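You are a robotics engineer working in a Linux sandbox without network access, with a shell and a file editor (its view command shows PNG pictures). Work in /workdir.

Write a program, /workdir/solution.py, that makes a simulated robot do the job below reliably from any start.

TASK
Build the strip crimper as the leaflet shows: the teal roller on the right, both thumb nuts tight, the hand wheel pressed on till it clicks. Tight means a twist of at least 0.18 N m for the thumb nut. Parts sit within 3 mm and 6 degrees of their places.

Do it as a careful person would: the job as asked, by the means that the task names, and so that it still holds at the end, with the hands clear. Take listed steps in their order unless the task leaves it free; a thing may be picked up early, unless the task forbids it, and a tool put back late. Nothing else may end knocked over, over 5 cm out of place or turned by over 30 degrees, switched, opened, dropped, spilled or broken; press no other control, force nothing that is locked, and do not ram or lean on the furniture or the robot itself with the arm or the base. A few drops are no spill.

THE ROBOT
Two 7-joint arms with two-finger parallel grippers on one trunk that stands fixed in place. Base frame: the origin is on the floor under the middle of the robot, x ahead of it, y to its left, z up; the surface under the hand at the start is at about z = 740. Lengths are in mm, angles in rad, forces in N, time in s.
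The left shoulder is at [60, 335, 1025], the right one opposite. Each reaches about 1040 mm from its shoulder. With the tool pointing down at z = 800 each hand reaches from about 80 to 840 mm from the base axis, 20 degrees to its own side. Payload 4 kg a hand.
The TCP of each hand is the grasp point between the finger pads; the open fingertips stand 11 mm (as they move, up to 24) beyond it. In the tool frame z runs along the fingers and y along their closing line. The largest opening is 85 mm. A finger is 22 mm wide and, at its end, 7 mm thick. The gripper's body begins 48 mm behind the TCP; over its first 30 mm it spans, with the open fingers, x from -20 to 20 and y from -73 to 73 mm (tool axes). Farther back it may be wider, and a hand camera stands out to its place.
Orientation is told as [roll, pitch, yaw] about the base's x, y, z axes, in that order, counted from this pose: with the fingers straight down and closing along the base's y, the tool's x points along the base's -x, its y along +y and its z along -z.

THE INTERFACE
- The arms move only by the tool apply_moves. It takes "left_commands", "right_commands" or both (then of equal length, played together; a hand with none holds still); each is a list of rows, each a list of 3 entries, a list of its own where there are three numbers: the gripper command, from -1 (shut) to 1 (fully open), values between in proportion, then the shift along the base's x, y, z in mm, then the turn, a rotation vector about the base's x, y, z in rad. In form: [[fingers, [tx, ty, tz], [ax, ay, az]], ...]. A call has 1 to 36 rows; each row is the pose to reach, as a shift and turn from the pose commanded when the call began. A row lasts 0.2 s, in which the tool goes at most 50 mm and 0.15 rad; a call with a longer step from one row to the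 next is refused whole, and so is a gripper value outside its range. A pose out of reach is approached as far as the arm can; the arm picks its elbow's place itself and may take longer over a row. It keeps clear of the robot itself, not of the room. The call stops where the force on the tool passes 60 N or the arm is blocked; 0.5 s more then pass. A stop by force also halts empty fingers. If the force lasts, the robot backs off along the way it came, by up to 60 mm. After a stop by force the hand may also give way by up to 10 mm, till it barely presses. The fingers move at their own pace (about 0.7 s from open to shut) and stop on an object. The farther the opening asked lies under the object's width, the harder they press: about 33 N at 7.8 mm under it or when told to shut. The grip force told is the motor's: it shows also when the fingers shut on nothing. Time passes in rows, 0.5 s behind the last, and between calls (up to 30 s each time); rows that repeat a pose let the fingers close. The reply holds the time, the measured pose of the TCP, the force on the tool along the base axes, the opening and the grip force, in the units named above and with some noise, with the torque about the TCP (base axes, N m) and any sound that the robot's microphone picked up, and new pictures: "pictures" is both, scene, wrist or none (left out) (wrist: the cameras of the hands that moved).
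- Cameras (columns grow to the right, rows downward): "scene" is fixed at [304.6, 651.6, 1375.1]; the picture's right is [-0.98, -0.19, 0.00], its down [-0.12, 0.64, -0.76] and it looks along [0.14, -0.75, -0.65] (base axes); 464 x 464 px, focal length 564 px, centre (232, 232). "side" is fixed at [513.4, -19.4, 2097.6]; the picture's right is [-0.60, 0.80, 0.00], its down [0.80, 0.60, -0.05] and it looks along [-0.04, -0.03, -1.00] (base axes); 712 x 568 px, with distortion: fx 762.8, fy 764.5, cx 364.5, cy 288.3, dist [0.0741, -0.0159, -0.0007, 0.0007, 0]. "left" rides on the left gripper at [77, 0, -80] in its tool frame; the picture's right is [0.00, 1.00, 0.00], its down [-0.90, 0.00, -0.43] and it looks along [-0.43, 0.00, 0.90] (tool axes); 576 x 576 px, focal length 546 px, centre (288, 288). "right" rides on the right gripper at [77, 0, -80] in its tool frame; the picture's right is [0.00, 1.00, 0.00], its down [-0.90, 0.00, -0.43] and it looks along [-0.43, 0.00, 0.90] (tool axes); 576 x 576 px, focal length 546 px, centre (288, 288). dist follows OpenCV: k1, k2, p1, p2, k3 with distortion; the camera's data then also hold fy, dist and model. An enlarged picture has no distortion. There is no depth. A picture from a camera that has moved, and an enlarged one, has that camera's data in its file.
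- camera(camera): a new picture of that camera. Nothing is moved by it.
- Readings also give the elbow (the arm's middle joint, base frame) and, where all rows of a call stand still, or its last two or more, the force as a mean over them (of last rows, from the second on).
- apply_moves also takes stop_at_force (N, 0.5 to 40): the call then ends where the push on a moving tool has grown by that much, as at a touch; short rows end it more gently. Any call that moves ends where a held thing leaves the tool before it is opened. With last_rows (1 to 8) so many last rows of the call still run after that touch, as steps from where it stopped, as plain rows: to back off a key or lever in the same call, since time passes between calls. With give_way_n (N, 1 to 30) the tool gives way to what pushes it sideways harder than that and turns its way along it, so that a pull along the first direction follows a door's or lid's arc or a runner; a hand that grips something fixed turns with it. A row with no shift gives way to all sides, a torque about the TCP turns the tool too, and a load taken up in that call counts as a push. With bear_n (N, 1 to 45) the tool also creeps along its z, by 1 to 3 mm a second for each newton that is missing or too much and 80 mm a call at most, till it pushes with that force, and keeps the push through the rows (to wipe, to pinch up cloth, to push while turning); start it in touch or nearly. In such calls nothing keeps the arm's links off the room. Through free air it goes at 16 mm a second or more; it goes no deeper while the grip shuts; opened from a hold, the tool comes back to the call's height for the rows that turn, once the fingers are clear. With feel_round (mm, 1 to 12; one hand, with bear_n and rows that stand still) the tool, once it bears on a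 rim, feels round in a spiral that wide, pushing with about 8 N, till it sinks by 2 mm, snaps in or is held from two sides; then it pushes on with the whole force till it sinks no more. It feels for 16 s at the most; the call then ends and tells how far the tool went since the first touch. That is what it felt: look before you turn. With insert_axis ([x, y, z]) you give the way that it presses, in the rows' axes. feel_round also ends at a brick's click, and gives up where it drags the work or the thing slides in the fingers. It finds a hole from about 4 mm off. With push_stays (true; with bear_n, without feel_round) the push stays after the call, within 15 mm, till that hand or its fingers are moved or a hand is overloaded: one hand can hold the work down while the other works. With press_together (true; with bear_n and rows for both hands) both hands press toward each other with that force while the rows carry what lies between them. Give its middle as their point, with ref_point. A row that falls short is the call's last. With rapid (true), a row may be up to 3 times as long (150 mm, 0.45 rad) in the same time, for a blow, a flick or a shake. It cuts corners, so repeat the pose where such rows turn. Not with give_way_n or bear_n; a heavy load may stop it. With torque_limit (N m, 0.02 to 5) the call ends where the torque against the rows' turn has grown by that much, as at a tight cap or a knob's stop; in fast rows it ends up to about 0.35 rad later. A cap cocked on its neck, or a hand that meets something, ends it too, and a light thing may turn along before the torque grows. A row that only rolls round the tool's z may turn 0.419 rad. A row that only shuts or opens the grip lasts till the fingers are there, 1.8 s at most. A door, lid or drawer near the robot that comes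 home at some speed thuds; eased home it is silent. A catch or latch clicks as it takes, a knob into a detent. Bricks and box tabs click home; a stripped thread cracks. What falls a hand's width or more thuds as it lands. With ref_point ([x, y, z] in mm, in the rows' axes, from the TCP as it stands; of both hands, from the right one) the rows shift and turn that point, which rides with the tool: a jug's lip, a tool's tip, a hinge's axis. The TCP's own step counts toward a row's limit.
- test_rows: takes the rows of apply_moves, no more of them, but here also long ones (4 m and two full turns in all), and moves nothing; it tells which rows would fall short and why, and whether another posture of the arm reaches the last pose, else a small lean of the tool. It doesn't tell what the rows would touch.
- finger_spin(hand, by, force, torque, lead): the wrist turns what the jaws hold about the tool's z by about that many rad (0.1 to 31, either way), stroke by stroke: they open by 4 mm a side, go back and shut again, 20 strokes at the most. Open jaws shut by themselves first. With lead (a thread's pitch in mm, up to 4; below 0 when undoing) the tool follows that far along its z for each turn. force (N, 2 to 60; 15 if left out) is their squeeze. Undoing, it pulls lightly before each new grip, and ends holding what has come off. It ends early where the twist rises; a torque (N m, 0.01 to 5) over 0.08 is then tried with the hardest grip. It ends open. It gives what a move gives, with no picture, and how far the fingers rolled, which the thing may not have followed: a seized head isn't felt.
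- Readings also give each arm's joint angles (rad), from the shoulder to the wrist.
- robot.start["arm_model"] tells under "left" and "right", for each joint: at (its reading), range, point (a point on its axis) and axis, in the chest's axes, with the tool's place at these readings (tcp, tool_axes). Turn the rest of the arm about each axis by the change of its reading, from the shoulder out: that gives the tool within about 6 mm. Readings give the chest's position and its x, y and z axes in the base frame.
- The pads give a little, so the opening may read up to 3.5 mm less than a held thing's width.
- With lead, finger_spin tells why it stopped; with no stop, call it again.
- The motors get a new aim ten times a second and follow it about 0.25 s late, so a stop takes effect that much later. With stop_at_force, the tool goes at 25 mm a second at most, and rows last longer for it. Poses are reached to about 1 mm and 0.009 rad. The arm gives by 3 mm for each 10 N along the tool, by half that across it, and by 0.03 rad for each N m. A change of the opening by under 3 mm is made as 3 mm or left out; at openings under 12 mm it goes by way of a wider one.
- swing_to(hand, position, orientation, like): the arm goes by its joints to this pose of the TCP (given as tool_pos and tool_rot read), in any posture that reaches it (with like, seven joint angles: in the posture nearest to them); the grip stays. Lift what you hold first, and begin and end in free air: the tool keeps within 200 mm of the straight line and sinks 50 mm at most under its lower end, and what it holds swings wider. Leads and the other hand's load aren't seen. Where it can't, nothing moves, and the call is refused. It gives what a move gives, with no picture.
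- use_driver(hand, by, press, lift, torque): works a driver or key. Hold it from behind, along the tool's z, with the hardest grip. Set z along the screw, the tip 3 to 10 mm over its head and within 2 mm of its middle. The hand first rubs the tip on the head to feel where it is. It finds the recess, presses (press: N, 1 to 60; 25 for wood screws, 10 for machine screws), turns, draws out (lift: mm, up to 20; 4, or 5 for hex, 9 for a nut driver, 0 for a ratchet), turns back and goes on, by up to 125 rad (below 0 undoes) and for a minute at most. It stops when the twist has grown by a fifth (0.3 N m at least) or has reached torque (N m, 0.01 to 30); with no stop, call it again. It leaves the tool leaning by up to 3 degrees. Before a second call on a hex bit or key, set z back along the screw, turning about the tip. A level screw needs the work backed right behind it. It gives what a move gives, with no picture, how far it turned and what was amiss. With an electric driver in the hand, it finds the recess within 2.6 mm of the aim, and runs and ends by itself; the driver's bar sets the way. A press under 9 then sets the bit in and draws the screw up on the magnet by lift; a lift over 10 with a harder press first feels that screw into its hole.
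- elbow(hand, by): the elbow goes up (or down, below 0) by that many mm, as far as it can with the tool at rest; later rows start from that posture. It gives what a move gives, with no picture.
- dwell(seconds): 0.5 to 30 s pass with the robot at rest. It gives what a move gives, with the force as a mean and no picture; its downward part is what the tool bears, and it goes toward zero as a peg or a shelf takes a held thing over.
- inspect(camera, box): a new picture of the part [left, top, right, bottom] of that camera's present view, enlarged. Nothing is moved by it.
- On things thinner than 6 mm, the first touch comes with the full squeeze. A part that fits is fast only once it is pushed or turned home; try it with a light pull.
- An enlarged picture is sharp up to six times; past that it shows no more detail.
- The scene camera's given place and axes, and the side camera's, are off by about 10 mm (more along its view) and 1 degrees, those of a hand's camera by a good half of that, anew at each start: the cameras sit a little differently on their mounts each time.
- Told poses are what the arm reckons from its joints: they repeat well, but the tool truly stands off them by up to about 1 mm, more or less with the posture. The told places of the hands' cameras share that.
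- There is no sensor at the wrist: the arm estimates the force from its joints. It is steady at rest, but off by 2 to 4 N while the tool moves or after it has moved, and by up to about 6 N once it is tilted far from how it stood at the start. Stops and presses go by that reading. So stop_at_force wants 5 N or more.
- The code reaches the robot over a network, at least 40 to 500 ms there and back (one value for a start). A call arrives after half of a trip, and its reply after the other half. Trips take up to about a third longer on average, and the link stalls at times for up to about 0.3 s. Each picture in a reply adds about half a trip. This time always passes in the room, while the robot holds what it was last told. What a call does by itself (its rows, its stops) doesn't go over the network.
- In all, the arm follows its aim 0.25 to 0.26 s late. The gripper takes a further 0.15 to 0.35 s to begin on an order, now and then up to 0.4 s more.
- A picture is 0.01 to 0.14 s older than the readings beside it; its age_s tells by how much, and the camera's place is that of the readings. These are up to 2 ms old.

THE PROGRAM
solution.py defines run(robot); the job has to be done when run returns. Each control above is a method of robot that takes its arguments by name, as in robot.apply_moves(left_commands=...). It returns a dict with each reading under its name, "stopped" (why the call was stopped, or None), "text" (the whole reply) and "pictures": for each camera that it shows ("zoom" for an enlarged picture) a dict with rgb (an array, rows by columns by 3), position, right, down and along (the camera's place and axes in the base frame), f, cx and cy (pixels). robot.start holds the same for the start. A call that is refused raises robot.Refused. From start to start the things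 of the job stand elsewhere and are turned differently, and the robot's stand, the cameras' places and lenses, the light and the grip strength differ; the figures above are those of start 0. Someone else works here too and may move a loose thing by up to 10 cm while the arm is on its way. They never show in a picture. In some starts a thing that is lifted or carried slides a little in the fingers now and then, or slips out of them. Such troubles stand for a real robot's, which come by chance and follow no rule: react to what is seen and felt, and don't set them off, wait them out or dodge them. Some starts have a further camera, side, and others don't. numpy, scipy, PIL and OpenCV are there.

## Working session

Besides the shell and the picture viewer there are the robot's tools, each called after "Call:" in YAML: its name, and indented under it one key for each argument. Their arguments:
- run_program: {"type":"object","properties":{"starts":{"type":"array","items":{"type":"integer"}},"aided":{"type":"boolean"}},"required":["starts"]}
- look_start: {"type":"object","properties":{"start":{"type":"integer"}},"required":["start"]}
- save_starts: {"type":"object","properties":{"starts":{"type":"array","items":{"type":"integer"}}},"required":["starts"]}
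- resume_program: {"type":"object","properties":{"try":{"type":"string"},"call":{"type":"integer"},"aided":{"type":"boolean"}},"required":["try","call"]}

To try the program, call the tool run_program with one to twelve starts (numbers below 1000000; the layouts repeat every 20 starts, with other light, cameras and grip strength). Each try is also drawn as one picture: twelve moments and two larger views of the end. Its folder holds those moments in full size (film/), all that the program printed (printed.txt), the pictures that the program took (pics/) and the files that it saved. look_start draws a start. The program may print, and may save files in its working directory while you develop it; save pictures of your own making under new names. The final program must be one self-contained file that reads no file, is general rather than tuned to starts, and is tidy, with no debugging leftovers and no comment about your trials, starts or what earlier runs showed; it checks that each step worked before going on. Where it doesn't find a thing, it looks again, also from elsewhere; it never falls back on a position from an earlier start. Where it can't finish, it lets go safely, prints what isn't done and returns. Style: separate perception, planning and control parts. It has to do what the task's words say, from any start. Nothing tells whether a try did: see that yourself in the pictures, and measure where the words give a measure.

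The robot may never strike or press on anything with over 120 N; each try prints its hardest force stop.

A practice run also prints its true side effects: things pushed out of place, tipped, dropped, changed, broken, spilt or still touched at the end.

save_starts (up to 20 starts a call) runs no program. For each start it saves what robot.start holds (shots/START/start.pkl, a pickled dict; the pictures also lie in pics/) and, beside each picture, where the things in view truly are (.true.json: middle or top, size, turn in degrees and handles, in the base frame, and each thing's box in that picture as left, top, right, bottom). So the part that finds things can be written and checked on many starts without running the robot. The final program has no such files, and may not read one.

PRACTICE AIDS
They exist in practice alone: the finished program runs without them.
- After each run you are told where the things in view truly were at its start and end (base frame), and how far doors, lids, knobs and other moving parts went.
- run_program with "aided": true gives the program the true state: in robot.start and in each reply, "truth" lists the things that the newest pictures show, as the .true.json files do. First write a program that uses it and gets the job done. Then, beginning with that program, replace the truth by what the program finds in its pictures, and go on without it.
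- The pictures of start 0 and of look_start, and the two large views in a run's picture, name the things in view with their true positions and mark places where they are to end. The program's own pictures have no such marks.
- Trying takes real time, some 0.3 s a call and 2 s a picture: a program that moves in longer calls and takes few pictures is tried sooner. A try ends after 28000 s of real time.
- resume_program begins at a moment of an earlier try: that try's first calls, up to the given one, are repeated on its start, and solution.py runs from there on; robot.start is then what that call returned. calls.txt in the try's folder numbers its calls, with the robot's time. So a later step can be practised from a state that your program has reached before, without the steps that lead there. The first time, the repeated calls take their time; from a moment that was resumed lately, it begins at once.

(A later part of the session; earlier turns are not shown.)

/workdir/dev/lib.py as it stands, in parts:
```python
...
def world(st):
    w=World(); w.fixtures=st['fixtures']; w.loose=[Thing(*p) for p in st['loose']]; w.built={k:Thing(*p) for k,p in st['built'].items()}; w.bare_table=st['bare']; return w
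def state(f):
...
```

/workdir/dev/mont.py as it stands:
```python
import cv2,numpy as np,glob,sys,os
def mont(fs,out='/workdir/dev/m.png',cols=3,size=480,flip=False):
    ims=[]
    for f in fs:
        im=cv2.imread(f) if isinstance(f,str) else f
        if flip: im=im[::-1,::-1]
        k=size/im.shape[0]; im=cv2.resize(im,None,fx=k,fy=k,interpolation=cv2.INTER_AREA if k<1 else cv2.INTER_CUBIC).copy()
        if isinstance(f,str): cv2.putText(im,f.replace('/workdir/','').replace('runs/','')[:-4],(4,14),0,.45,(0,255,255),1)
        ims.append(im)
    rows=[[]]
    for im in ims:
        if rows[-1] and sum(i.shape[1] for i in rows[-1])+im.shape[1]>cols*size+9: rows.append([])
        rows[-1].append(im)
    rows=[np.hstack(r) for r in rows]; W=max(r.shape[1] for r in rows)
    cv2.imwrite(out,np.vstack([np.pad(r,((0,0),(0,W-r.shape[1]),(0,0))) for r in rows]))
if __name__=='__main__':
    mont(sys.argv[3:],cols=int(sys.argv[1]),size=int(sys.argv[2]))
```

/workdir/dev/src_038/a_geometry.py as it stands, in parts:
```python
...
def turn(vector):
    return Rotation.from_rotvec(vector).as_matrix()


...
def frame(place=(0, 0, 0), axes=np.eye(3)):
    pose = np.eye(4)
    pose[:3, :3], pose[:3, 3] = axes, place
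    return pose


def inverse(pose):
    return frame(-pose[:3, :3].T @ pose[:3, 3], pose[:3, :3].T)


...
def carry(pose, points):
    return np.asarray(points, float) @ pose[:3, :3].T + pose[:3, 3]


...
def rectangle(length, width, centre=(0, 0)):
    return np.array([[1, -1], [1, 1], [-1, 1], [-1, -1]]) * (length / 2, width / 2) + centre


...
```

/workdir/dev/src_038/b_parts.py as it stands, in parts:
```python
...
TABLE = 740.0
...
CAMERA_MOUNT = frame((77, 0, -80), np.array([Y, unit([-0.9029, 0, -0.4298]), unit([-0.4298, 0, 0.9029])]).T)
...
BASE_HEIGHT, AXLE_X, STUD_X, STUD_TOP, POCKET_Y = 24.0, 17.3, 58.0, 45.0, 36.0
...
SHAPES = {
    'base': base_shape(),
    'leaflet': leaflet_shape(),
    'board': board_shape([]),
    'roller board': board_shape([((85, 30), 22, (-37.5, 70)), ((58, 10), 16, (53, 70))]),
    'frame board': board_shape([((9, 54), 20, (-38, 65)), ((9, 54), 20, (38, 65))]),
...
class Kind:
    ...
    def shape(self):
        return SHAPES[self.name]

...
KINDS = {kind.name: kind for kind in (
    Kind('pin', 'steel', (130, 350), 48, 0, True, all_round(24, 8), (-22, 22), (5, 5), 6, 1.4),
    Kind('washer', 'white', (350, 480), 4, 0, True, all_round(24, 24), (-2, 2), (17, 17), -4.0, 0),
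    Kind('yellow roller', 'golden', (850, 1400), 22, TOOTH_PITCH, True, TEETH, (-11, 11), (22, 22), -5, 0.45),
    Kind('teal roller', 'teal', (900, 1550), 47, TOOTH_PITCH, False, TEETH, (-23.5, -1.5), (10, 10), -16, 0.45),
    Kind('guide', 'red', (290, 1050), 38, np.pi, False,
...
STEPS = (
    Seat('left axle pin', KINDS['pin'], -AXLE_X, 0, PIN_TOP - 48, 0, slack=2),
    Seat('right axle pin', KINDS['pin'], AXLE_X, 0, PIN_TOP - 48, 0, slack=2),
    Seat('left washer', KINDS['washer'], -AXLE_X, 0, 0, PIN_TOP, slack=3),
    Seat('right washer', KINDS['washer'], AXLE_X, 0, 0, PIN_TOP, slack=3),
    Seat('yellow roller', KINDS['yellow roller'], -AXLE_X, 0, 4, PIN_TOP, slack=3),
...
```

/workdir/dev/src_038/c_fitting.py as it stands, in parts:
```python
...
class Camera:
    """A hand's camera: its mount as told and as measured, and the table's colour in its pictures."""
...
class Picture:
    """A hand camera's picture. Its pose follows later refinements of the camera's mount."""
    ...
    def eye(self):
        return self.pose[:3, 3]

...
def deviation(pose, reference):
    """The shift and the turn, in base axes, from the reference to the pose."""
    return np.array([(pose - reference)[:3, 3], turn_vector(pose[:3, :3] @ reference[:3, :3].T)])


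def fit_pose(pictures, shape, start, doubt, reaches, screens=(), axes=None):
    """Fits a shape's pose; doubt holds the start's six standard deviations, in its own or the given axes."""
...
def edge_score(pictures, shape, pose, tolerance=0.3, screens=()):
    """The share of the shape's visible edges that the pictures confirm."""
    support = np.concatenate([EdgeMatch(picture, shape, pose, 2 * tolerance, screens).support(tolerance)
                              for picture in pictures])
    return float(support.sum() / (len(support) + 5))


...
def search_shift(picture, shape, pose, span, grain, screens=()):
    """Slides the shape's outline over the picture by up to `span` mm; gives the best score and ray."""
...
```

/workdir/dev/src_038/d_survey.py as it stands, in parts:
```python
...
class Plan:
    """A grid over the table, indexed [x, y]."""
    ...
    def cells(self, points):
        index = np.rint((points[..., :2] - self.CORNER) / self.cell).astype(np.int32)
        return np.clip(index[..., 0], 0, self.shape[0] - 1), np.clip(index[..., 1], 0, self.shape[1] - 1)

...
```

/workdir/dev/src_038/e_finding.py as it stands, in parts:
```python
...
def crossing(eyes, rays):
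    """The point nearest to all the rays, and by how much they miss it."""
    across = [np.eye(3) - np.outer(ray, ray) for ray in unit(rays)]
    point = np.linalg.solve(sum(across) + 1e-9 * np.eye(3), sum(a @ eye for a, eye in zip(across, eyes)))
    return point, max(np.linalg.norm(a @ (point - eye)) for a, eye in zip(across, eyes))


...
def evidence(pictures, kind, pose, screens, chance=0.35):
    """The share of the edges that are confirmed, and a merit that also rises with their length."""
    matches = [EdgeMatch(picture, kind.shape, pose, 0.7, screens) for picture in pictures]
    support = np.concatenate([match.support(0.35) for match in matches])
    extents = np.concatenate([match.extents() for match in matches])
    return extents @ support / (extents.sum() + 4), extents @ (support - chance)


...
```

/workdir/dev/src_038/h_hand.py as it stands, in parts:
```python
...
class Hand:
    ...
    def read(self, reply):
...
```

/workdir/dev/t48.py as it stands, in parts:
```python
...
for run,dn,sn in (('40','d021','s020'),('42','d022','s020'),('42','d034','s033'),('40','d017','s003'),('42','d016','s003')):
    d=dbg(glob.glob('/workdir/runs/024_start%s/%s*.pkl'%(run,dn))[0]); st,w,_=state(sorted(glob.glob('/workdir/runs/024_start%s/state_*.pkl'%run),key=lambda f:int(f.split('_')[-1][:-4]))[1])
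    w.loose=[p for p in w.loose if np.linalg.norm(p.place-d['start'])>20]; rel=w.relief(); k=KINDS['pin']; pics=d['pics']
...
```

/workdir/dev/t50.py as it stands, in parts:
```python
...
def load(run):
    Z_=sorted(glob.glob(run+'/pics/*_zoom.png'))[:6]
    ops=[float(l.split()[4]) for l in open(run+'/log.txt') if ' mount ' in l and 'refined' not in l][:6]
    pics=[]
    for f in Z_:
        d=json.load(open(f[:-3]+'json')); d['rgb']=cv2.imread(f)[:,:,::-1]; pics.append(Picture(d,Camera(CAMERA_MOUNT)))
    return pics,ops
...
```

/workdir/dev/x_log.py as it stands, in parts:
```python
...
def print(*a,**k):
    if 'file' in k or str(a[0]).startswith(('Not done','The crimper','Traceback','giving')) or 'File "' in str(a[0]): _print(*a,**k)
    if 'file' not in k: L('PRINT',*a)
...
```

```bash
cd /workdir; cat src/e_finding.py; ls runs | tr '\n' ' '; ls runs/037_start5053 | head -40
```

```text
# =============================================================================
# Perception: finding and measuring the parts
# =============================================================================

SURE = 0.38  # the share of a part's edges that has to be confirmed
COLOUR_MERIT = 5


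def blobs(mask):
    """The middle, area and radius, in pixels, of each patch of a mask."""
    brush = cv2.getStructuringElement(cv2.MORPH_ELLIPSE, (3, 3))
    mask = cv2.morphologyEx(mask.astype(np.uint8), cv2.MORPH_OPEN, brush)
    mask = cv2.morphologyEx(mask, cv2.MORPH_CLOSE, brush, iterations=2)
    for contour in cv2.findContours(mask, cv2.RETR_EXTERNAL, cv2.CHAIN_APPROX_SIMPLE)[0]:
        hull = cv2.convexHull(contour)
        moments = cv2.moments(hull)
        if moments['m00'] >= 20:
            yield (np.array([moments['m10'], moments['m01']]) / moments['m00'],
                   moments['m00'] + cv2.arcLength(hull, True) / 2, cv2.minEnclosingCircle(hull)[1])


def patches(picture, kind, parts, relief):
    """Unexplained patches of a kind's colour: where each would rest, and how well its size and surroundings suit."""
    known = picture.silhouette([part.triangles for part in parts])
    alike = picture.silhouette([part.triangles for part in parts if part.kind.colour == kind.colour])
    mask = (picture.glint > 0.3) & ~known if kind.colour == 'steel' else picture.masks[kind.colour] & ~alike
    ground = picture.masks['table'] | picture.masks['wood'] | known
    for (middle, area, radius), (least, most, size, height, over) in product(blobs(mask), kind.looks):
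        spot = relief.meeting(picture.eye, picture.ray(middle), height)
        scale = picture.scale(spot)
        misfit = max(0, *np.log([least * scale ** 2 / area, area / (most * scale ** 2),
                                 0.65 * size * scale / radius, 0.8 * radius / (size * scale)]))
        ring = middle + circle(1.1 * radius + 6 * scale)
        column, row = ring[picture.contains(ring)].round().astype(int).T
        free = picture.masks['free'][row, column]
        surround = ground[row, column][free].sum() / (free.sum() + 1)
        if misfit < 1.0 and surround > 0.35 and spot[2] < TABLE + 100:
            merit = np.exp(-(misfit / 0.45) ** 2) * surround
            yield spot - over * Z, merit / 2 if known[int(middle[1]), int(middle[0])] else merit


def sightings(pictures, kind, parts, relief):
    """Places where a part of that kind may be, each with a merit between 0 and 1."""
    seen = [patch for picture in pictures for patch in patches(picture, kind, parts, relief)]
    places = []
    while seen:
        spots, weights = (np.array(column) for column in zip(*seen))
        near = np.linalg.norm((spots[:, None] - spots)[..., :2], axis=2) < max(14, 0.4 * kind.areas[0] ** 0.5)
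        group = near[(near @ weights).argmax()]
        spot = np.average(spots[group], 0, weights[group])
        chances = sum(picture.shows(spot) for picture in pictures)
        places.append((weights[group].sum() / (max(chances, group.sum()) + 0.5), spot))
        seen = [patch for patch, taken in zip(seen, group) if not taken]
    return [(merit, spot) for merit, spot in places if merit > 0.04]


def with_holes(places, holes):
    """Sightings of pins together with the holes that they may stand in; a hole replaces a sighting beside it."""
    merits = np.ones(len(holes))
    apart = []
    for merit, spot in places:
        beside = np.linalg.norm((holes - spot)[:, :2], axis=1) < 13
        merits += merit * beside
        apart += [(merit, spot)] * (not beside.any())
    return apart + list(zip(merits, holes))


def view_size(kind):
    """The width, in mm, of an enlarged picture that suits a kind."""
    return max(90, 2.7 * kind.radius)


def postures(kind, tilts):
    """Orientations in which to try a kind, for the given tilts (in degrees) from upright."""
    step = np.clip(5.0 / kind.radius, 0.07, 0.4)
    for tilt in np.radians(tilts):
        if tilt > np.pi / 2 and kind.reversible:
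            continue
        count = max(1, round(2 * np.pi * abs(np.sin(tilt)) / step))
        if kind.period < np.pi:
            spins = np.linspace(0, kind.period, 3 if count == 1 else 2, endpoint=False) if kind.period else [0]
        elif count == 1:
            spins = np.arange(0, kind.period, step)
        else:
            spins, count = np.arange(0, kind.period, np.pi / 2), round(2 * np.pi / step)
        for azimuth in np.arange(count) * 2 * np.pi / count:
            for spin in spins:
                yield turn(azimuth * Z) @ turn(tilt * Y) @ turn(spin * Z)


def crossing(eyes, rays):
    """The point nearest to all the rays, and by how much they miss it."""
    across = [np.eye(3) - np.outer(ray, ray) for ray in unit(rays)]
    point = np.linalg.solve(sum(across) + 1e-9 * np.eye(3), sum(a @ eye for a, eye in zip(across, eyes)))
    return point, max(np.linalg.norm(a @ (point - eye)) for a, eye in zip(across, eyes))


def colour_share(pictures, kind, pose, screens):
    """The share of the part's faces that show its colour; faces behind other things count half."""
    points, normals = kind.shape.surface
    points, normals = carry(pose, points + 0.1 * normals), normals @ pose[:3, :3].T
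    matching = total = 0.0
    for picture in pictures:
        pixels, facing = picture.project(points), (normals * unit(picture.eye - points)).sum(1)
        seen = np.flatnonzero(picture.contains(pixels) & (facing > 0.15))
        seen = seen[~hidden(points[seen], picture.eye, carry(pose, kind.shape.triangles))]
        total += facing[seen].sum() / 2
        for triangles in (*picture.screens, *screens):
            seen = seen[~hidden(points[seen], picture.eye, triangles)]
        column, row = pixels[seen].round().astype(int).T
        matching += facing[seen] @ picture.masks[kind.colour][row, column]
        total += facing[seen].sum() / 2
    return matching / (total + 1)


def evidence(pictures, kind, pose, screens, chance=0.35):
    """The share of the edges that are confirmed, and a merit that also rises with their length."""
    matches = [EdgeMatch(picture, kind.shape, pose, 0.7, screens) for picture in pictures]
    support = np.concatenate([match.support(0.35) for match in matches])
    extents = np.concatenate([match.extents() for match in matches])
    return extents @ support / (extents.sum() + 4), extents @ (support - chance)


def loose_doubt(kind, place, tilt):
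    return [place, place, place, tilt, tilt, tilt if kind.period else 1e-4]


def supported(kind, pose, relief):
    """Whether a part could rest there, neither sunk into anything nor afloat."""
    points = carry(pose, kind.shape.surface[0])
    sunk = points[:, 2].min() < TABLE - 3 or np.percentile(relief.gaps(points, 0), 35) < -2.5
    return not sunk and relief.gaps(points, 4).min() < 30


def best_fits(pictures, kind, spot, orientations, screens, relief):
    """Fits the kind round a spot, beginning from the orientations that match the pictures best."""
    first, span, tries = pictures[0], view_size(kind) / 5, []
    for axes in orientations:
        tries.append((*search_shift(first, kind.shape, frame(spot, axes), span, 1.0, screens), axes))
    ranked = []
    for score, ray, axes in sorted(tries, key=lambda entry: -entry[0])[:24]:
        place = first.eye + ray * (spot[2] - first.eye[2]) / ray[2]
        others = [search_shift(picture, kind.shape, frame(place, axes), span, 1.0, screens) for picture in pictures[1:]]
        place, miss = crossing([picture.eye for picture in pictures], [ray, *(other[1] for other in others)])
        ranked.append((score + sum(other[0] for other in others) - 0.05 * miss, frame(place, axes)))
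    fits = []
    for _, pose in sorted(ranked, key=lambda entry: -entry[0])[:6]:
        pose = fit_pose(pictures, kind.shape, pose, loose_doubt(kind, 4, 0.2), [2.5, 1.8, 1.2, 0.7, 0.4], screens)
        coloured = colour_share(pictures, kind, pose, screens)
        if coloured > 0.1 and supported(kind, pose, relief):
            share, merit = evidence(pictures, kind, pose, screens)
            fits.append((share, merit + COLOUR_MERIT * coloured * kind.radius, pose))
    return fits


def resting_rods(relief, places, yaws):
    """The middles and directions of pins that lie at those places on whatever is under them."""
    along, slopes = np.linspace(-22, 22, 12), np.tan(np.linspace(-0.8, 0.8, 17))
    level = np.c_[np.cos(yaws), np.sin(yaws), 0 * yaws]
    under = -relief.gaps(places[:, None] + along[:, None] * level[:, None], 0)
    lifts = (under[:, None] - slopes[:, None] * along).max(2) + 4 * np.hypot(slopes, 1)
    return places + lifts.min(1)[:, None] * Z, unit(level + slopes[lifts.argmin(1), None] * Z)


def stripe_score(picture, relief, middles, directions):
    """How well each pin's axis runs along a bright line, with none beside it or beyond its ends."""
    def glint(along, aside):
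        points = middles[:, None] + along[:, None] * directions[:, None] + aside * np.cross(Z, directions)[:, None]
        pixels = picture.project(points)
        column, row = np.clip(pixels.round().astype(int), 0, len(picture.rgb) - 1).transpose(2, 0, 1)
        seen = picture.contains(pixels) & picture.masks['free'][row, column] & ~relief.hides(points, picture.eye)
        return np.where(seen, picture.glint[row, column], 0.2).mean(1)

    body = np.linspace(-21, 21, 12)
    return glint(body, 0) - 0.25 * (glint(body[::3], 6) + glint(body[::3], -6) + glint(np.array([-27, -25, 25, 27]), 0))


def measure_lying_pin(pictures, start, relief, span):
    """A lying pin mirrors the ground and shows only as a bright line; gives how clear that is, and its pose."""
    middle, yaw = start[:3, 3], 0.0
    for along, aside, swing, step in ((span, span, np.pi / 2, 2.0), (8, 2, 0.1, 0.5)):
        grid = np.meshgrid(*(np.arange(-reach, reach + 0.01, pace) for reach, pace in
                             ((along, max(step, 1)), (aside, step), (swing, 0.05 * step))))
        ahead, across, swings = (axis.ravel() for axis in grid)
        places = middle + np.c_[ahead, across, 0 * ahead] @ turn(yaw * Z).T
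        middles, directions = resting_rods(relief, places, yaw + swings)
        scores = np.array([stripe_score(picture, relief, middles, directions) for picture in pictures])
        best = (scores.mean(0) + scores.min(0)).argmax()
        middle, yaw = middles[best], heading(directions[best])
    direction = directions[best] * np.copysign(1, directions[best] @ start[:3, 2])
    return 0.85 * scores[:, best].mean(), frame(middle, turn(turn_onto(start[:3, 2], direction)) @ start[:3, :3])


def measure_part(pictures, kind, spot, screens, relief):
    """The pose of a part near that spot, from two close pictures, and the share of its edges confirmed."""
    fits = [(0.0, -np.inf, frame(spot))]
    for tilts in ((0, 180), (67, 90, 113), (18, 42, 138, 162)):
        fits += best_fits(pictures, kind, spot, postures(kind, tilts), screens, relief)
        share, _, pose = max(fits, key=lambda fit: fit[1])
        if share > 0.6:
            break
        if kind.name == 'pin' and 0 in tilts:
            lying = measure_lying_pin(pictures, frame(spot), relief, 18)
            if lying[0] > max(share, SURE):
                return lying
    return share, pose


def settled(kind, pose):
    """The pose stood exactly on end or on its side if it is nearly so; a round part gets a level y axis."""
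    tilt, hinge = angle_between(Z, pose[:3, 2]), unit(turn_onto(Z, pose[:3, 2]))
    if abs(wrap(tilt, np.pi / 2)) < 0.12:
        pose = turned(pose, -wrap(tilt, np.pi / 2) * hinge)
    if abs(wrap(tilt, np.pi)) < 0.12:
        return pose
    spin = heading(hinge @ pose[:3, :3]) - np.pi / 2
    if kind.period:
        spin = wrap(spin, np.pi / 2) if kind.period >= np.pi and abs(wrap(spin, np.pi / 2)) < 0.12 else 0
    return turned(pose, spin * pose[:3, 2])


def confirm_part(pictures, kind, pose, screens, relief):
    """Fits a part where it was last seen; gives the share of its edges that the last picture confirms, and its pose."""
    if kind.name == 'pin' and abs(pose[2, 2]) < 0.75:
        share, pose = measure_lying_pin(pictures, pose, relief, 6)
        return 1.9 * share, pose
    last, fits = pictures[-1], []
    _, ray = search_shift(last, kind.shape, pose, 9, 0.7, screens)
    for place in (pose[:3, 3], last.eye + ray * (pose[2, 3] - last.eye[2]) / ray[2]):
        fit = fit_pose(pictures, kind.shape, frame(place, pose[:3, :3]), [2.5, 2.5, 0.2, 0.005, 0.005, 0.1],
                       [3, 2, 1.2, 0.7, 0.4], screens, np.eye(3))
        fits.append((evidence([last], kind, fit, screens)[0], fit))
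    return max(fits, key=lambda fit: fit[0])


def search_slide(picture, shape, pose, span):
    """Slides a held part between the finger pads by up to `span` mm; gives the best score and pose."""
    shrink = max(1, round(0.5 * picture.scale(pose[:3, 3])))
    index, _, along = picture.outline(shape, pose)
    steps = np.arange(-span, span + 0.1, 0.6)
    slides = np.stack(np.meshgrid(steps, [0], steps), -1).reshape(-1, 3) @ picture.tool[:3, :3].T
    every = len(index) // 200 + 1
    pixels = picture.project(carry(pose, shape.points[index[::every]]) + slides[:, None])
    maps = picture.edge_map(shrink)
    column, row = np.clip((pixels / shrink).round().astype(int), 0, maps.shape[1] - 1).transpose(2, 0, 1)
    scores = maps[edge_directions(along[::every]), row, column].sum(1) * every
    return scores.max(), shifted(pose, slides[scores.argmax()])


def measure_held(picture, kind, expected):
    """The pose in the tool frame of a part between the fingers, where it may have slid or, less likely, swung."""
    axes, start = picture.tool[:3, :3], picture.tool @ expected

    def fit(guess, doubt, handicap):
        pose = fit_pose([picture], kind.shape, guess, doubt, [1.2, 0.7, 0.4, 0.3], axes=axes)
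        share, merit = evidence([picture], kind, pose, (), 0.2)
        return merit * (1 - handicap), share, pose

    fits = [fit(start, [0.5, 0.2, 0.5, 0.005, 0.01, 0.01], 0),
            fit(search_slide(picture, kind.shape, start, 10)[1], [1.5, 0.3, 1.5, 0.005, 0.015, 0.01], 0.05)]
    for greatest in (0.5, 1.6):
        tries = [search_slide(picture, kind.shape, turned(start, swing * axes[:, 1], carry(picture.tool, 14 * Z)), 7)
                 for swing in np.outer(np.arange(0.08, greatest, 0.08), (-1, 1)).ravel()]
        tries.sort(key=lambda entry: -entry[0])
        fits += [fit(guess, [2, 0.5, 2, 0.02, 0.06, 0.05], 0.18) for _, guess in tries[:3]]
        _, share, pose = max(fits, key=lambda fit: fit[0])
        if share > 0.3:
            break
    return share, inverse(picture.tool) @ pose


def measure_base(pictures, pose, screens, reaches=(4, 2.5, 1.5, 0.8, 0.5)):
    """Fits the base where it was last seen; gives the share of its edges confirmed, and its pose."""
    pose = fit_pose(pictures, SHAPES['base'], pose, [3, 3, 1.5, 0.004, 0.004, 0.03], reaches, screens)
    return edge_score(pictures, SHAPES['base'], pose, 0.5, screens), pose


def measure_built(pictures, kind, home, screens, rises):
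    """Fits a part at its place in the crimper, free to stand too high or turned; gives share and pose."""
    spins = np.arange(4) * kind.period / 4 if kind.period < np.pi else [0]
    fits = []
    for spin in np.unique(spins):
        for rise in rises:
            start = shifted(turned(home, spin * Z), rise * Z)
            pose = fit_pose(pictures, kind.shape, start, [0.3, 0.3, 4, 0.02, 0.02, 0.1], [2, 1.2, 0.7, 0.4], screens)
            fits.append((*evidence(pictures, kind, pose, screens), pose))
    share, _, pose = max(fits, key=lambda fit: fit[1])
    return share, pose
002_start0 003_start0 004_start0 005_start0 006_start0 007_start0 008_start0 008_start6 009_start0 009_start1 009_start10 009_start13 009_start15 009_start18 009_start19 009_start2 009_start3 009_start4 009_start5 009_start7 010_start1 010_start2 011_start0 011_start3 011_start4 011_start6 011_start7 011_start8 012_start3 013_start3 014_start3 015_start20 015_start21 015_start22 015_start24 015_start25 015_start26 015_start27 015_start28 015_start29 015_start30 015_start31 015_start33 016_start21 016_start23 016_start26 016_start28 016_start32 016_start33 016_start34 016_start35 018_start21 019_start35 020_start35 021_start35 022_start21 022_start22 022_start24 022_start27 022_start29 022_start30 022_start31 022_start36 023_start21 023_start23 023_start26 023_start28 023_start32 023_start33 023_start34 023_start35 024_start34 024_start37 024_start38 024_start39 024_start40 024_start42 024_start45 024_start47 025_start38 026_start38 026_start39 026_start40 026_start42 026_start44 026_start46 026_start48 026_start49 027_start50 027_start51 027_start52 027_start53 027_start54 027_start55 027_start56 027_start57 033_start5000 033_start5017 033_start5040 033_start5053 033_start5077 033_start5080 033_start5091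 033_start5099 034_start5000 035_start5000 036_start5000 037_start5000 037_start5053 037_start62 037_start63 037_start64 037_start65 037_start66 037_start67 038_start100 038_start101 038_start102 038_start103 038_start104 038_start105 038_start106 038_start107 038_start108 038_start109 039_start110 039_start111 039_start112 039_start113 039_start114 039_start115 039_start116 039_start117 039_start118 039_start119 040_start5053 040_start7120 040_start7141 040_start7162 040_start7183 040_start7204 040_start7225 040_start7246 040_start7267 040_start7288 040_start7309 040_start7330 calls.txt
d007_part_plate.jpg
d007_part_plate.pkl
d008_part_wheel.jpg
d008_part_wheel.pkl
d009_part_yellow-roller.jpg
d009_part_yellow-roller.pkl
d010_part_yellow-roller.jpg
d010_part_yellow-roller.pkl
d011_part_nut.jpg
d011_part_nut.pkl
d012_part_nut.jpg
d012_part_nut.pkl
d013_part_nut.jpg
d013_part_nut.pkl
d014_part_washer.jpg
d014_part_washer.pkl
d015_part_washer.jpg
d015_part_washer.pkl
d016_part_washer.jpg
d016_part_washer.pkl
d017_part_washer.jpg
d017_part_washer.pkl
d018_part_spacer.jpg
d018_part_spacer.pkl
d019_part_spacer.jpg
d019_part_spacer.pkl
d020_part_pin.jpg
d020_part_pin.pkl
d021_part_pin.jpg
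d021_part_pin.pkl
d022_part_pin.jpg
d022_part_pin.pkl
d023_part_pin.jpg
d023_part_pin.pkl
d024_part_pin.jpg
d024_part_pin.pkl
d025_part_pin.jpg
d025_part_pin.pkl
d026_confirm_pin.jpg
```

```bash
cd /workdir/dev; cat > t60.py <<'E'
from lib import *
import re
# set-downs in logs: was there a touch before letting go?
n=0;no=0
for f in sorted(glob.glob('/workdir/runs/0[23]*/log.txt')):
    L=open(f).read().split('\n')
    for i,l in enumerate(L):
        if 'SET_DOWN' in l:
            seg=[]
            for m in L[i+1:]:
                if ' part ' in m or 'PRINT' in m or '=====' in m: break
                seg.append(m)
            touch=any("'stop_at_force': 5" in s for s in seg)
            tg=[s for s in seg if 'target' in s]
            n+=1
            if not touch: no+=1; print(f[14:-8],tg[:1],'|',m[:120])
print(n,no)
E
python t60.py
cat > t61.py <<'E'
from lib import *
ims=[]
for d in sorted(glob.glob('/workdir/runs/0[23]*/')):
    fs=sorted(glob.glob(d+'state_*.pkl'),key=lambda f:int(f.split('_')[-1][:-4]))
    if len(fs)<2: continue
    st=pickle.load(open(fs[-1],'rb'))
    if st['bare'] is None: continue
    im=np.zeros((90,140,3),np.uint8); p=Plan(10); im[p.cells(st['bare'])]=(160,200,160)
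    for n,v in st['fixtures'].items():
        if n=='leaflet': continue
        sz=(160,110) if n=='base' else (200,220)
        c=carry(v,np.c_[rectangle(*sz),np.zeros(4)]); cv2.polylines(im,[np.array(p.cells(c)).T[:,::-1].copy()],True,(0,120,255))
    im[:,25]=im[:,115]=(255,0,0); im[20]//=2
    im=cv2.resize(im[::-1,::-1][20:],None,fx=1.4,fy=1.4,interpolation=cv2.INTER_NEAREST).copy(); cv2.putText(im,d[14:-1].replace('start',''),(2,10),0,.35,(0,255,255)); ims.append(np.pad(im,((1,1),(1,1),(0,0)),constant_values=255))
print(len(ims))
mont(ims[-63:],cols=14,size=100)
E
python t61.py
```

```text
023_start23 ['[463 938s] target (array([350., -10., 754.]), np.float64(0.0))'] | [466 944s] PRINT left spacer: the right arm was stopped: stopped in row 3 (right hand): the held thing left the tool; th
023_start23 ['[719 1423s] target (array([360.,  30., 754.]), np.float64(0.0))'] | [726 1435s] PRINT left spacer: the spot for the spacer is not free
023_start26 ['[989 2190s] target (array([ 450., -361.,  761.]), np.float64(90.0))'] | [990 2194s] PRINT right thumb nut: the right arm was stopped: stopped in row 12 (right hand): the held thing left the to
023_start35 ['[431 779s] target (array([530., 350., 759.]), np.float64(0.0))'] | [440 790s] PRINT near strip guide: the left arm was stopped: stopped in row 1 (left hand): the held thing left the tool;
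026_start39 ['[920 1598s] target (array([460., 150., 746.]), np.float64(90.0))'] | [923 1605s] PRINT near strip guide: the spot for the guide is not free
026_start48 ['[731 1398s] target (array([ 510., -420.,  748.]), np.float64(90.0))'] | [734 1405s] PRINT right spacer: test drop
027_start51 ['[500 997s] target (array([550., 430., 764.]), np.float64(0.0))'] | [508 1010s] PRINT teal roller: the teal roller slipped out of the fingers
122 7
49
```

View /workdir/dev/m.png

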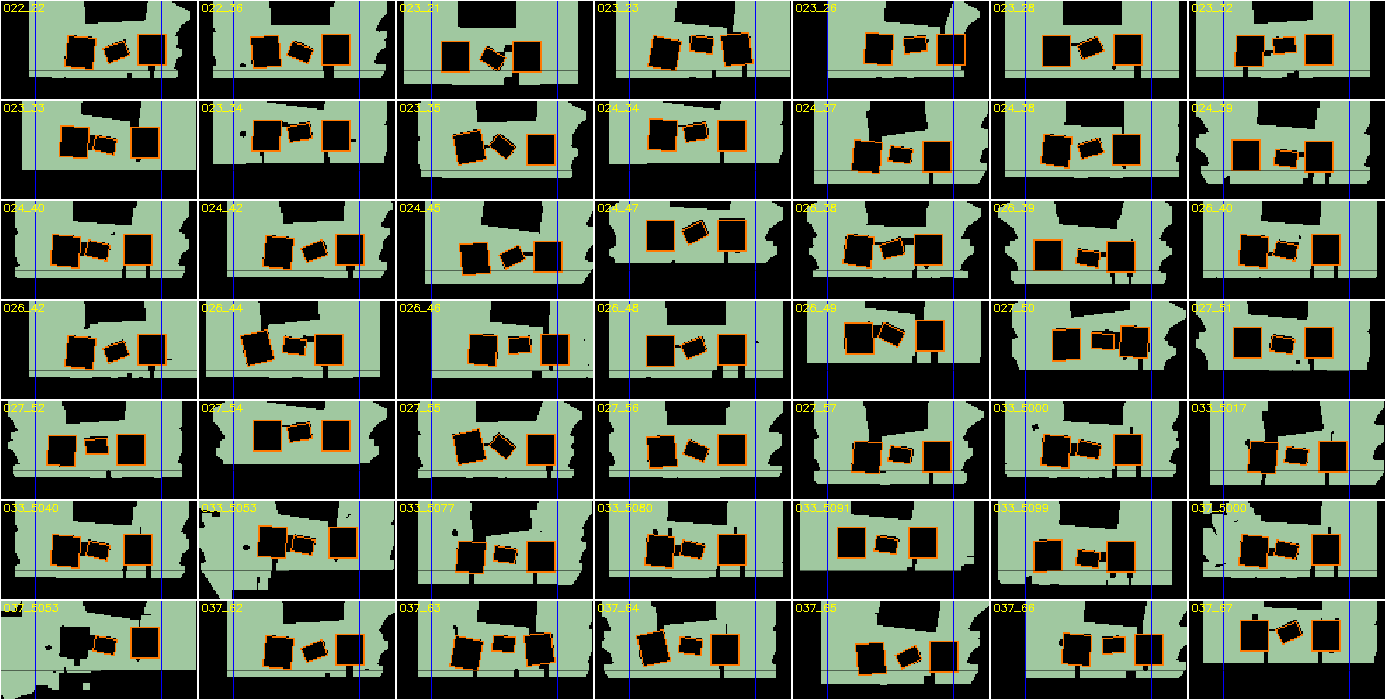

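```bash
cd /workdir/runs; for r in 040_start7204 040_start7225; do cat $r/printed.txt; awk '{print $4}' $r/calls.txt | uniq -c | awk '{printf "%s%s ", $1, substr($2,1,1)} END{print ""}' | tail -c 900; ls $r/pics | grep png | tail -75 | tr '\n' ' '; echo; done
```

```text
top plate: the top plate is not on its seat
The crimper is built.
 1i 1a 1i 1a 1i 2a 1i 1a 1i 1a 1i 1a 1i 2a 1i 1a 1i 1a 1i 1a 1i 3a 1i 1a 1i 3a 1i 2a 1i 1c 2a 1i 1c 5a 1i 3a 1i 1a 1i 3a 1i 2a 1i 1c 2a 1i 1c 5a 1i 2a 1i 1a 1i 3a 1i 2a 1i 1c 2a 1i 1c 6a 1i 2a 1i 1a 1i 5a 1i 2a 1i 1c 2a 1i 1c 6a 1i 5a 1i 1a 1i 3a 1i 4a 1i 1c 2a 1i 1c 6a 1i 3a 1i 1a 1i 3a 1i 3a 1e 1i 1c 2a 1i 1c 6a 1i 4a 1i 1a 1i 3a 1i 1a 1i 1c 2a 1i 1c 5a 1i 4a 1i 1a 1i 3a 1i 2a 1i 1c 2a 1i 1c 5a 1i 3a 1e 5a 1i 1a 1i 3a 1i 2a 1i 1c 2a 1i 1c 7a 1i 3a 1i 1a 1i 3a 1i 2a 1i 1c 2a 1i 1c 6a 1i 2a 1i 1a 1i 3a 1i 1a 1i 1c 2a 1i 1c 5a 1i 2a 1i 1a 1i 1c 1a 1i 1a 1i 7a 1c 1a 1c 1a 1c 1a 1c 1a 1c 1a 1c 3a 1e 1a 1e 1a 1c 1a 1c 1a 1c 1a 1c 1a 1c 1a 1c 3a 1i 1a 1i 3a 1i 2a 1i 1c 2a 1i 1c 5a 1i 3a 1i 1a 1i 3a 1i 1a 1i 1c 2a 1i 1c 5a 1i 1a 1c 2a 1f 1a 1f 1a 2f 2a 1e 1a 1i 10a 1i 1a 1i 3a 1i 4a 1e 1i 1c 2a 1i 1c 5a 1i 1a 1c 2a 1f 1a 1f 1a 2f 3a 1i 6a 1i 1a 1i 3a 1i 2a 1i 1c 2a 1i 1c 5a 1i 1a 1c 4a 1i 3a 
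445_right.png 448_zoom.png 449_right.png 457_zoom.png 461_zoom.png 464_zoom.png 468_zoom.png 471_zoom.png 472_right.png 475_zoom.png 476_right.png 483_zoom.png 487_zoom.png 489_zoom.png 493_zoom.png 495_zoom.png 496_right.png 499_zoom.png 500_right.png 506_zoom.png 509_zoom.png 511_zoom.png 512_right.png 514_zoom.png 517_zoom.png 525_right.png 527_right.png 529_right.png 531_right.png 533_right.png 535_right.png 543_left.png 545_left.png 547_left.png 549_left.png 551_left.png 554_left.png 558_zoom.png 560_zoom.png 564_zoom.png 567_zoom.png 568_left.png 571_zoom.png 572_left.png 578_zoom.png 582_zoom.png 585_zoom.png 589_zoom.png 591_zoom.png 592_left.png 595_zoom.png 596_left.png 602_zoom.png 604_left.png 620_zoom.png 631_zoom.png 633_zoom.png 637_zoom.png 643_zoom.png 644_left.png 647_zoom.png 648_left.png 654_zoom.png 656_left.png 671_zoom.png 679_zoom.png 681_zoom.png 685_zoom.png 688_zoom.png 689_right.png 692_zoom.png 693_right.png 699_zoom.png 701_right.png 706_zoom.png 
top plate: the top plate is not on its seat
The crimper is built.
a 1i 2a 1i 3a 1i 1a 1i 1a 1i 2a 1i 2a 1i 1a 1i 3a 1i 1a 1i 1c 2a 1i 1c 5a 1i 3a 1i 1a 1i 3a 1i 2a 1i 1c 2a 1i 1c 5a 1i 2a 1i 1a 1i 3a 1i 1a 1i 1c 2a 1i 1c 6a 1i 2a 1i 1a 1i 3a 1i 1a 1i 1c 2a 1i 1c 6a 1i 7a 1i 1a 1i 3a 1i 5a 1i 1c 2a 1i 1c 5a 1e 1a 1i 5a 1i 1a 1i 3a 1i 1a 1e 1a 1i 1c 2a 1i 1c 6a 1i 4a 1i 1a 1i 4a 1i 2a 1i 1c 2a 1i 1c 5a 1i 2a 1i 1a 1i 3a 1i 2a 1i 1c 2a 1i 1c 5a 1i 2a 1i 1a 1i 3a 1i 2a 1i 1c 2a 1i 1c 6a 1i 5a 1i 1a 1i 3a 1i 1a 1i 1c 2a 1i 1c 6a 1i 5a 1i 1a 1i 3a 1i 1a 1i 1c 2a 1i 1c 5a 1i 2a 1i 2a 1i 1c 1a 1i 1a 1i 4a 1e 1a 1c 1a 1c 1a 1c 1a 1c 1a 1c 1a 1c 5a 1c 1a 1c 1a 1c 1a 1c 1a 1c 1a 1c 4a 1i 1a 1i 3a 1i 1a 1i 1c 2a 1i 1c 7a 1i 2a 1i 1a 1i 3a 1i 1a 1i 1c 2a 1i 1c 5a 1i 1a 1c 2a 1f 1a 1f 1a 2f 2a 1e 1a 1i 8a 1i 1a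 1i 5a 1i 1a 1i 7a 1i 1a 1i 2a 1i 1a 1i 3a 1i 1a 1i 1c 2a 1i 1c 5a 1i 1a 1c 2a 1f 1a 1f 1a 2f 3a 1i 4a 1i 1a 1i 3a 1i 2a 1i 1c 2a 1i 1c 5a 1i 1a 1c 4a 1i 3a 
479_zoom.png 481_zoom.png 482_right.png 486_zoom.png 487_right.png 494_zoom.png 500_zoom.png 502_zoom.png 506_zoom.png 509_zoom.png 510_right.png 513_zoom.png 514_right.png 520_zoom.png 523_zoom.png 526_zoom.png 527_right.png 529_zoom.png 531_zoom.png 538_right.png 540_right.png 542_right.png 545_right.png 547_right.png 549_right.png 555_left.png 557_left.png 559_left.png 561_left.png 563_left.png 565_left.png 570_zoom.png 572_zoom.png 576_zoom.png 578_zoom.png 579_left.png 583_zoom.png 584_left.png 592_zoom.png 595_zoom.png 597_zoom.png 601_zoom.png 603_zoom.png 604_left.png 607_zoom.png 608_left.png 615_zoom.png 617_left.png 633_zoom.png 642_zoom.png 644_zoom.png 650_zoom.png 652_zoom.png 660_zoom.png 662_zoom.png 666_zoom.png 668_zoom.png 672_zoom.png 674_zoom.png 675_right.png 678_zoom.png 679_right.png 685_zoom.png 687_right.png 701_zoom.png 706_zoom.png 708_zoom.png 712_zoom.png 715_zoom.png 716_right.png 719_zoom.png 720_right.png 726_zoom.png 728_right.png 733_zoom.png 
```

```bash
cd /workdir/runs; A=040_start7204/pics; B=040_start7225/pics; python ../dev/mont.py 6 240 $A/499_zoom.png $A/506_zoom.png $A/509_zoom.png $A/511_zoom.png $A/514_zoom.png $A/517_zoom.png $A/558_zoom.png $A/560_zoom.png $A/564_zoom.png $A/571_zoom.png $A/578_zoom.png $A/582_zoom.png $B/513_zoom.png $B/520_zoom.png $B/523_zoom.png $B/526_zoom.png $B/529_zoom.png $B/531_zoom.png $B/570_zoom.png $B/572_zoom.png $B/576_zoom.png $B/583_zoom.png $B/592_zoom.png $B/595_zoom.png
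```

```text
(no output)
```

View /workdir/dev/m.png

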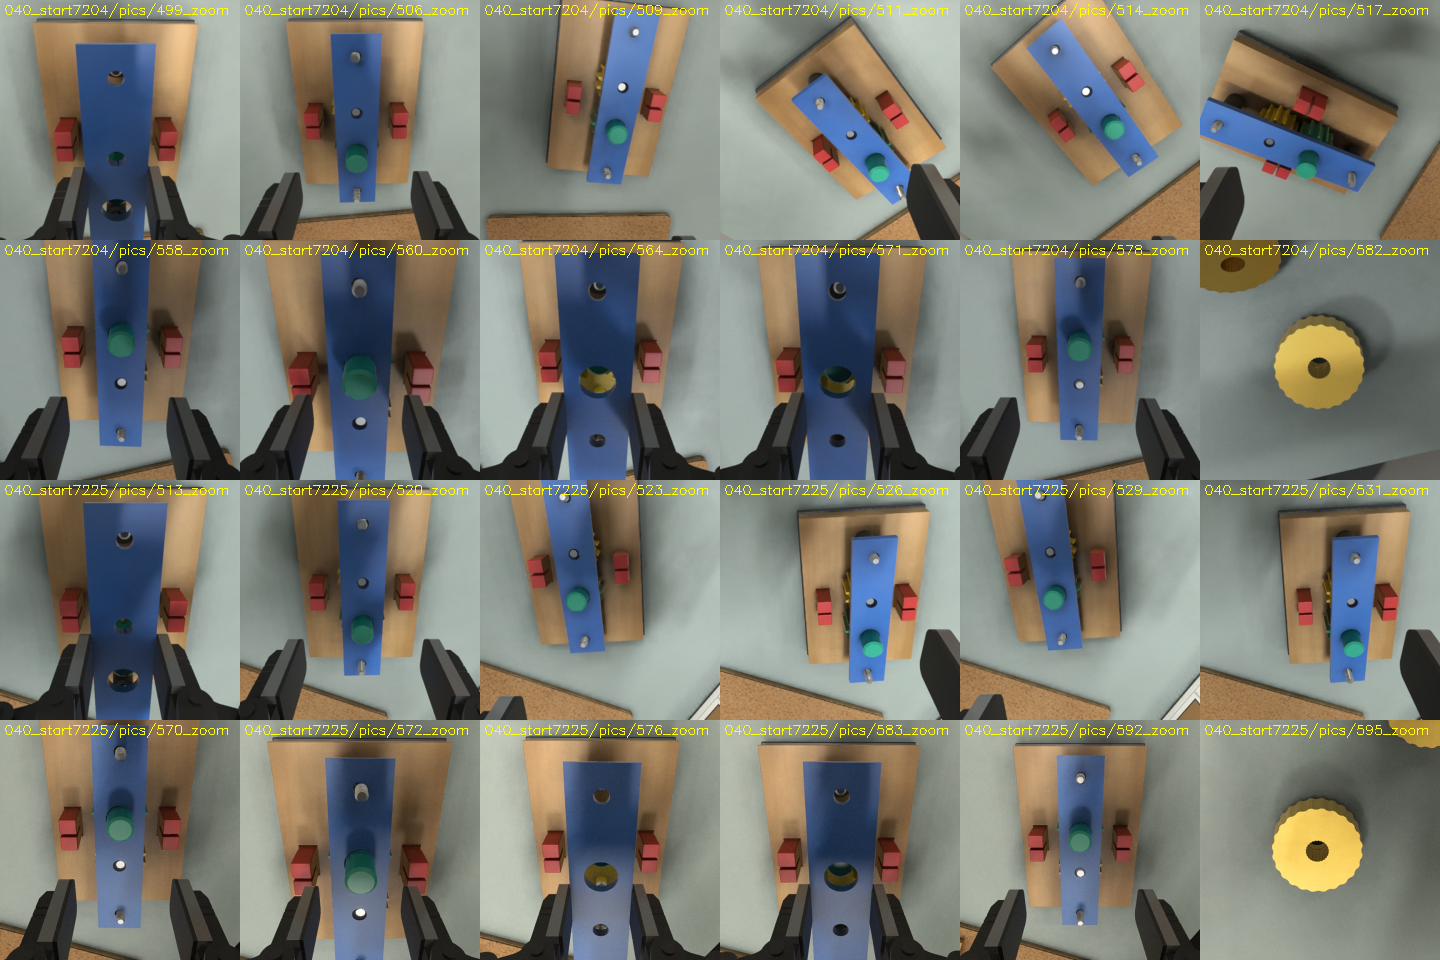

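```bash
cd /workdir/dev; cat ../src/b_parts.py | sed -n 1,231p | grep -n -i -B1 -A12 "class Seat\|^STEPS" | head -80; sed -n 1,75p ../src/c_fitting.py; cat ../runs/040_start7204/pics/512_right.json
```

```text
200-@dataclass(frozen=True)
201:class Seat:
202-    """A part's place in the crimper, in the frame of the base."""
203-    label: str
204-    kind: Kind
205-    x: float
206-    y: float
207-    floor: float      # the height of the part's underside when it is home
208-    mouth: float      # the height at which it first meets the crimper
209-    slack: float = 0  # how far above its place it may be let go
210-    catch: float = 0  # how far above its place it rests until it is screwed or pressed on
211-    push: float = 6   # the force with which it is put on
212-
213-    def pose(self, spin=0.0, rise=0.0):
--
216-
217:STEPS = (
218-    Seat('left axle pin', KINDS['pin'], -AXLE_X, 0, PIN_TOP - 48, 0, slack=2),
219-    Seat('right axle pin', KINDS['pin'], AXLE_X, 0, PIN_TOP - 48, 0, slack=2),
220-    Seat('left washer', KINDS['washer'], -AXLE_X, 0, 0, PIN_TOP, slack=3),
221-    Seat('right washer', KINDS['washer'], AXLE_X, 0, 0, PIN_TOP, slack=3),
222-    Seat('yellow roller', KINDS['yellow roller'], -AXLE_X, 0, 4, PIN_TOP, slack=3),
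223-    Seat('teal roller', KINDS['teal roller'], AXLE_X, 0, 4, PIN_TOP, slack=3),
224-    Seat('far strip guide', KINDS['guide'], 0, POCKET_Y, -POCKET_DEPTH, 0),
225-    Seat('near strip guide', KINDS['guide'], 0, -POCKET_Y, -POCKET_DEPTH, 0),
226-    Seat('left spacer', KINDS['spacer'], -STUD_X, 0, 0, STUD_TOP, slack=3),
227-    Seat('right spacer', KINDS['spacer'], STUD_X, 0, 0, STUD_TOP, slack=3),
228-    Seat('top plate', KINDS['plate'], 0, 0, 27, NECK_TOP, slack=2),
229-    Seat('left thumb nut', KINDS['nut'], -STUD_X, 0, 32, STUD_TOP, slack=1, catch=6.5),
# =============================================================================
# Perception: pictures and edge fitting
# =============================================================================

def told_pose(data):
    """The camera's pose as the robot tells it with a picture."""
    axes = np.array([data['right'], data['down'], data['along']]).T
    return frame(data['position'], Rotation.from_matrix(axes).as_matrix())


class Camera:
    """A hand's camera: its mount as told and as measured, and the table's colour in its pictures."""

    def __init__(self, told_mount):
        self.told_mount = self.mount = told_mount
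        self.tint = None


class Picture:
    """A hand camera's picture. Its pose follows later refinements of the camera's mount."""

    def __init__(self, data, camera):
        self.camera = camera
        self.tool = told_pose(data) @ inverse(camera.told_mount)
        self.rgb = np.asarray(data['rgb'])
        self.focal, self.centre = float(data['f']), np.array([data['cx'], data['cy']]) - 0.5
        self.screens = []
        self.blurs, self.edge_maps = {}, {}

    @property
    def pose(self):
        return self.tool @ self.camera.mount

    @property
    def eye(self):
        return self.pose[:3, 3]

    @cached_property
    def masks(self):
        return colour_masks(self)

    @cached_property
    def glint(self):
        """How much each pixel outshines what lies a pin's width to either side, from 0 to 1."""
        scale = self.scale(self.on_level(np.array(self.rgb.shape[1::-1]) / 2, TABLE))
        pale = np.log(cv2.GaussianBlur(self.rgb.min(2).astype(np.float32), (0, 0), 0.8) + 10)
        rise = cv2.morphologyEx(pale, cv2.MORPH_TOPHAT, np.ones((2 * int(4.5 * scale) + 1,) * 2, np.uint8))
        rise = cv2.GaussianBlur(rise * self.masks['steel'], (0, 0), 0.7 * scale)
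        return rise / (rise + 0.3)

    def project(self, points):
        local = carry(inverse(self.pose), points)
        return self.centre + self.focal * local[..., :2] / np.maximum(local[..., 2:], 1.0)

    def ray(self, pixels):
        flat = (np.asarray(pixels, float) - self.centre) / self.focal
        return np.concatenate([flat, np.ones_like(flat[..., :1])], -1) @ self.pose[:3, :3].T

    def on_level(self, pixels, z):
        ray = self.ray(pixels)
        return self.eye + ray * (z - self.eye[2]) / np.minimum(ray[..., 2:], -1e-3)

    def scale(self, point):
        """Pixels per mm at that point."""
        return self.focal / max(carry(inverse(self.pose), point)[2], 1.0)

    def contains(self, pixels, margin=2):
        return ((pixels > margin) & (pixels < np.array(self.rgb.shape[1::-1]) - 1 - margin)).all(-1)

    def shows(self, point):
        return bool(self.contains(self.project(point), 15)
                    and not any(hidden(point[None], self.eye, triangles)[0] for triangles in self.screens))

    def silhouette(self, solids):
        """The pixels on or just beside any of these sets of triangles."""
{"position": [541.8, 154.5, 996.6], "right": [0.707, -0.7072, 0.0031], "down": [-0.6389, -0.6369, 0.4314], "along": [-0.3031, -0.307, -0.9021], "f": 546.2, "cx": 288.0, "cy": 288.0, "age_s": 0.024}
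```

```bash
cd /workdir/dev; cat > t62.py <<'E'
from lib import *
from PIL import Image
def load(run,n):
    f=glob.glob(f'/workdir/runs/{run}/pics/{n}_*.png')[0]
    j=json.load(open(f[:-3]+'json')); j['rgb']=np.array(Image.open(f).convert('RGB'))
    return j
def calib(run,side):
    fs=sorted(glob.glob(f'/workdir/runs/{run}/pics/*_zoom.png'))[:6]
    return fs
for run,groups,bp in (('040_start7204',[(509,511),(514,517)],None),('040_start7225',[(523,526),(529,531)],None)):
    for g in groups:
        cam=Camera(CAMERA_MOUNT); cam.tint=np.zeros(2)
        pics=[Picture(load(run,n),cam) for n in g]
        c,_=crossing([p.eye for p in pics],[p.ray(np.array(p.rgb.shape[1::-1])/2) for p in pics])
        out=[]
        for p in pics:
            best=(0,None)
            # base alone, per picture
            for yaw in np.radians(np.arange(-180,0,4)):
                pose=frame([c[0],c[1],TABLE+BASE_HEIGHT],turn(yaw*Z))
                s,ray=search_shift(p,SHAPES['base'],pose,25,1.0)
                if s>best[0]: best=(s,frame(p.eye+ray*(pose[2,3]-p.eye[2])/ray[2],pose[:3,:3]))
            b=best[1]; seat=STEPS[10]
            for _ in range(2):
                pl=b@seat.pose(); scr=[carry(pl,SHAPES['plate'].triangles)]
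                b=fit_pose([p],SHAPES['base'],b,[8,8,8,.02,.02,.05],[4,2.5,1.5,.8,.5],scr)
            res=[]
            for spin in (0,np.pi):
              for r in (0,4):
                q=fit_pose([p],SHAPES['plate'],b@seat.pose(spin,r),[.3,.3,4,.02,.02,.05],[2,1.2,.7,.4],[])
                res.append((evidence([p],KINDS['plate'],q,[])[0],q,spin))
            s,q,spin=max(res,key=lambda e:e[0])
            print(run,g,'base %.2f'%edge_score([p],SHAPES['base'],b,.5,scr),b[:3,3].round(1),'plate %.2f'%s,(deviation(inverse(b)@q,seat.pose(spin)).ravel()*[1,1,1,57,57,57]).round(1))
E
python t62.py; python mont.py 3 480 ../runs/040_start7204/pics/517_zoom.png ../runs/040_start7204/pics/511_zoom.png ../runs/040_start7225/pics/531_zoom.png
```

```text
040_start7204 (509, 511) base 0.70 [472.2   8.5 766.4] plate 0.64 [ 0.2  0.5  3.1 -0.4  2.  -0.2]
040_start7204 (509, 511) base 0.58 [468.4  12.9 766.5] plate 0.64 [ 0.1  0.4  2.9 -1.2  2.1  0. ]
040_start7204 (514, 517) base 0.27 [434.3  19.5 765.2] plate 0.31 [ 0.   0.2  6.7 -0.9 -0.1  0.4]
040_start7204 (514, 517) base 0.22 [454.6  14.1 758.2] plate 0.19 [ 0.  -0.   3.1 -0.4 -0.1  0.2]
040_start7225 (523, 526) base 0.18 [ 420.5 -187.8  756.1] plate 0.12 [ 0.  -0.3  8.1 -0.3  1.1  0.6]
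040_start7225 (523, 526) base 0.22 [ 418.  -183.5  766.2] plate 0.29 [-0.   0.   1.7 -0.2  0.1 -0.9]
040_start7225 (529, 531) base 0.19 [ 421.8 -186.1  757.5] plate 0.09 [-0.1 -0.1 -0.2 -0.2 -0.8 -0.8]
040_start7225 (529, 531) base 0.21 [ 431.6 -212.4  758.4] plate 0.22 [-0.2  0.3  5.6  0.9  0.3 -1.2]
```

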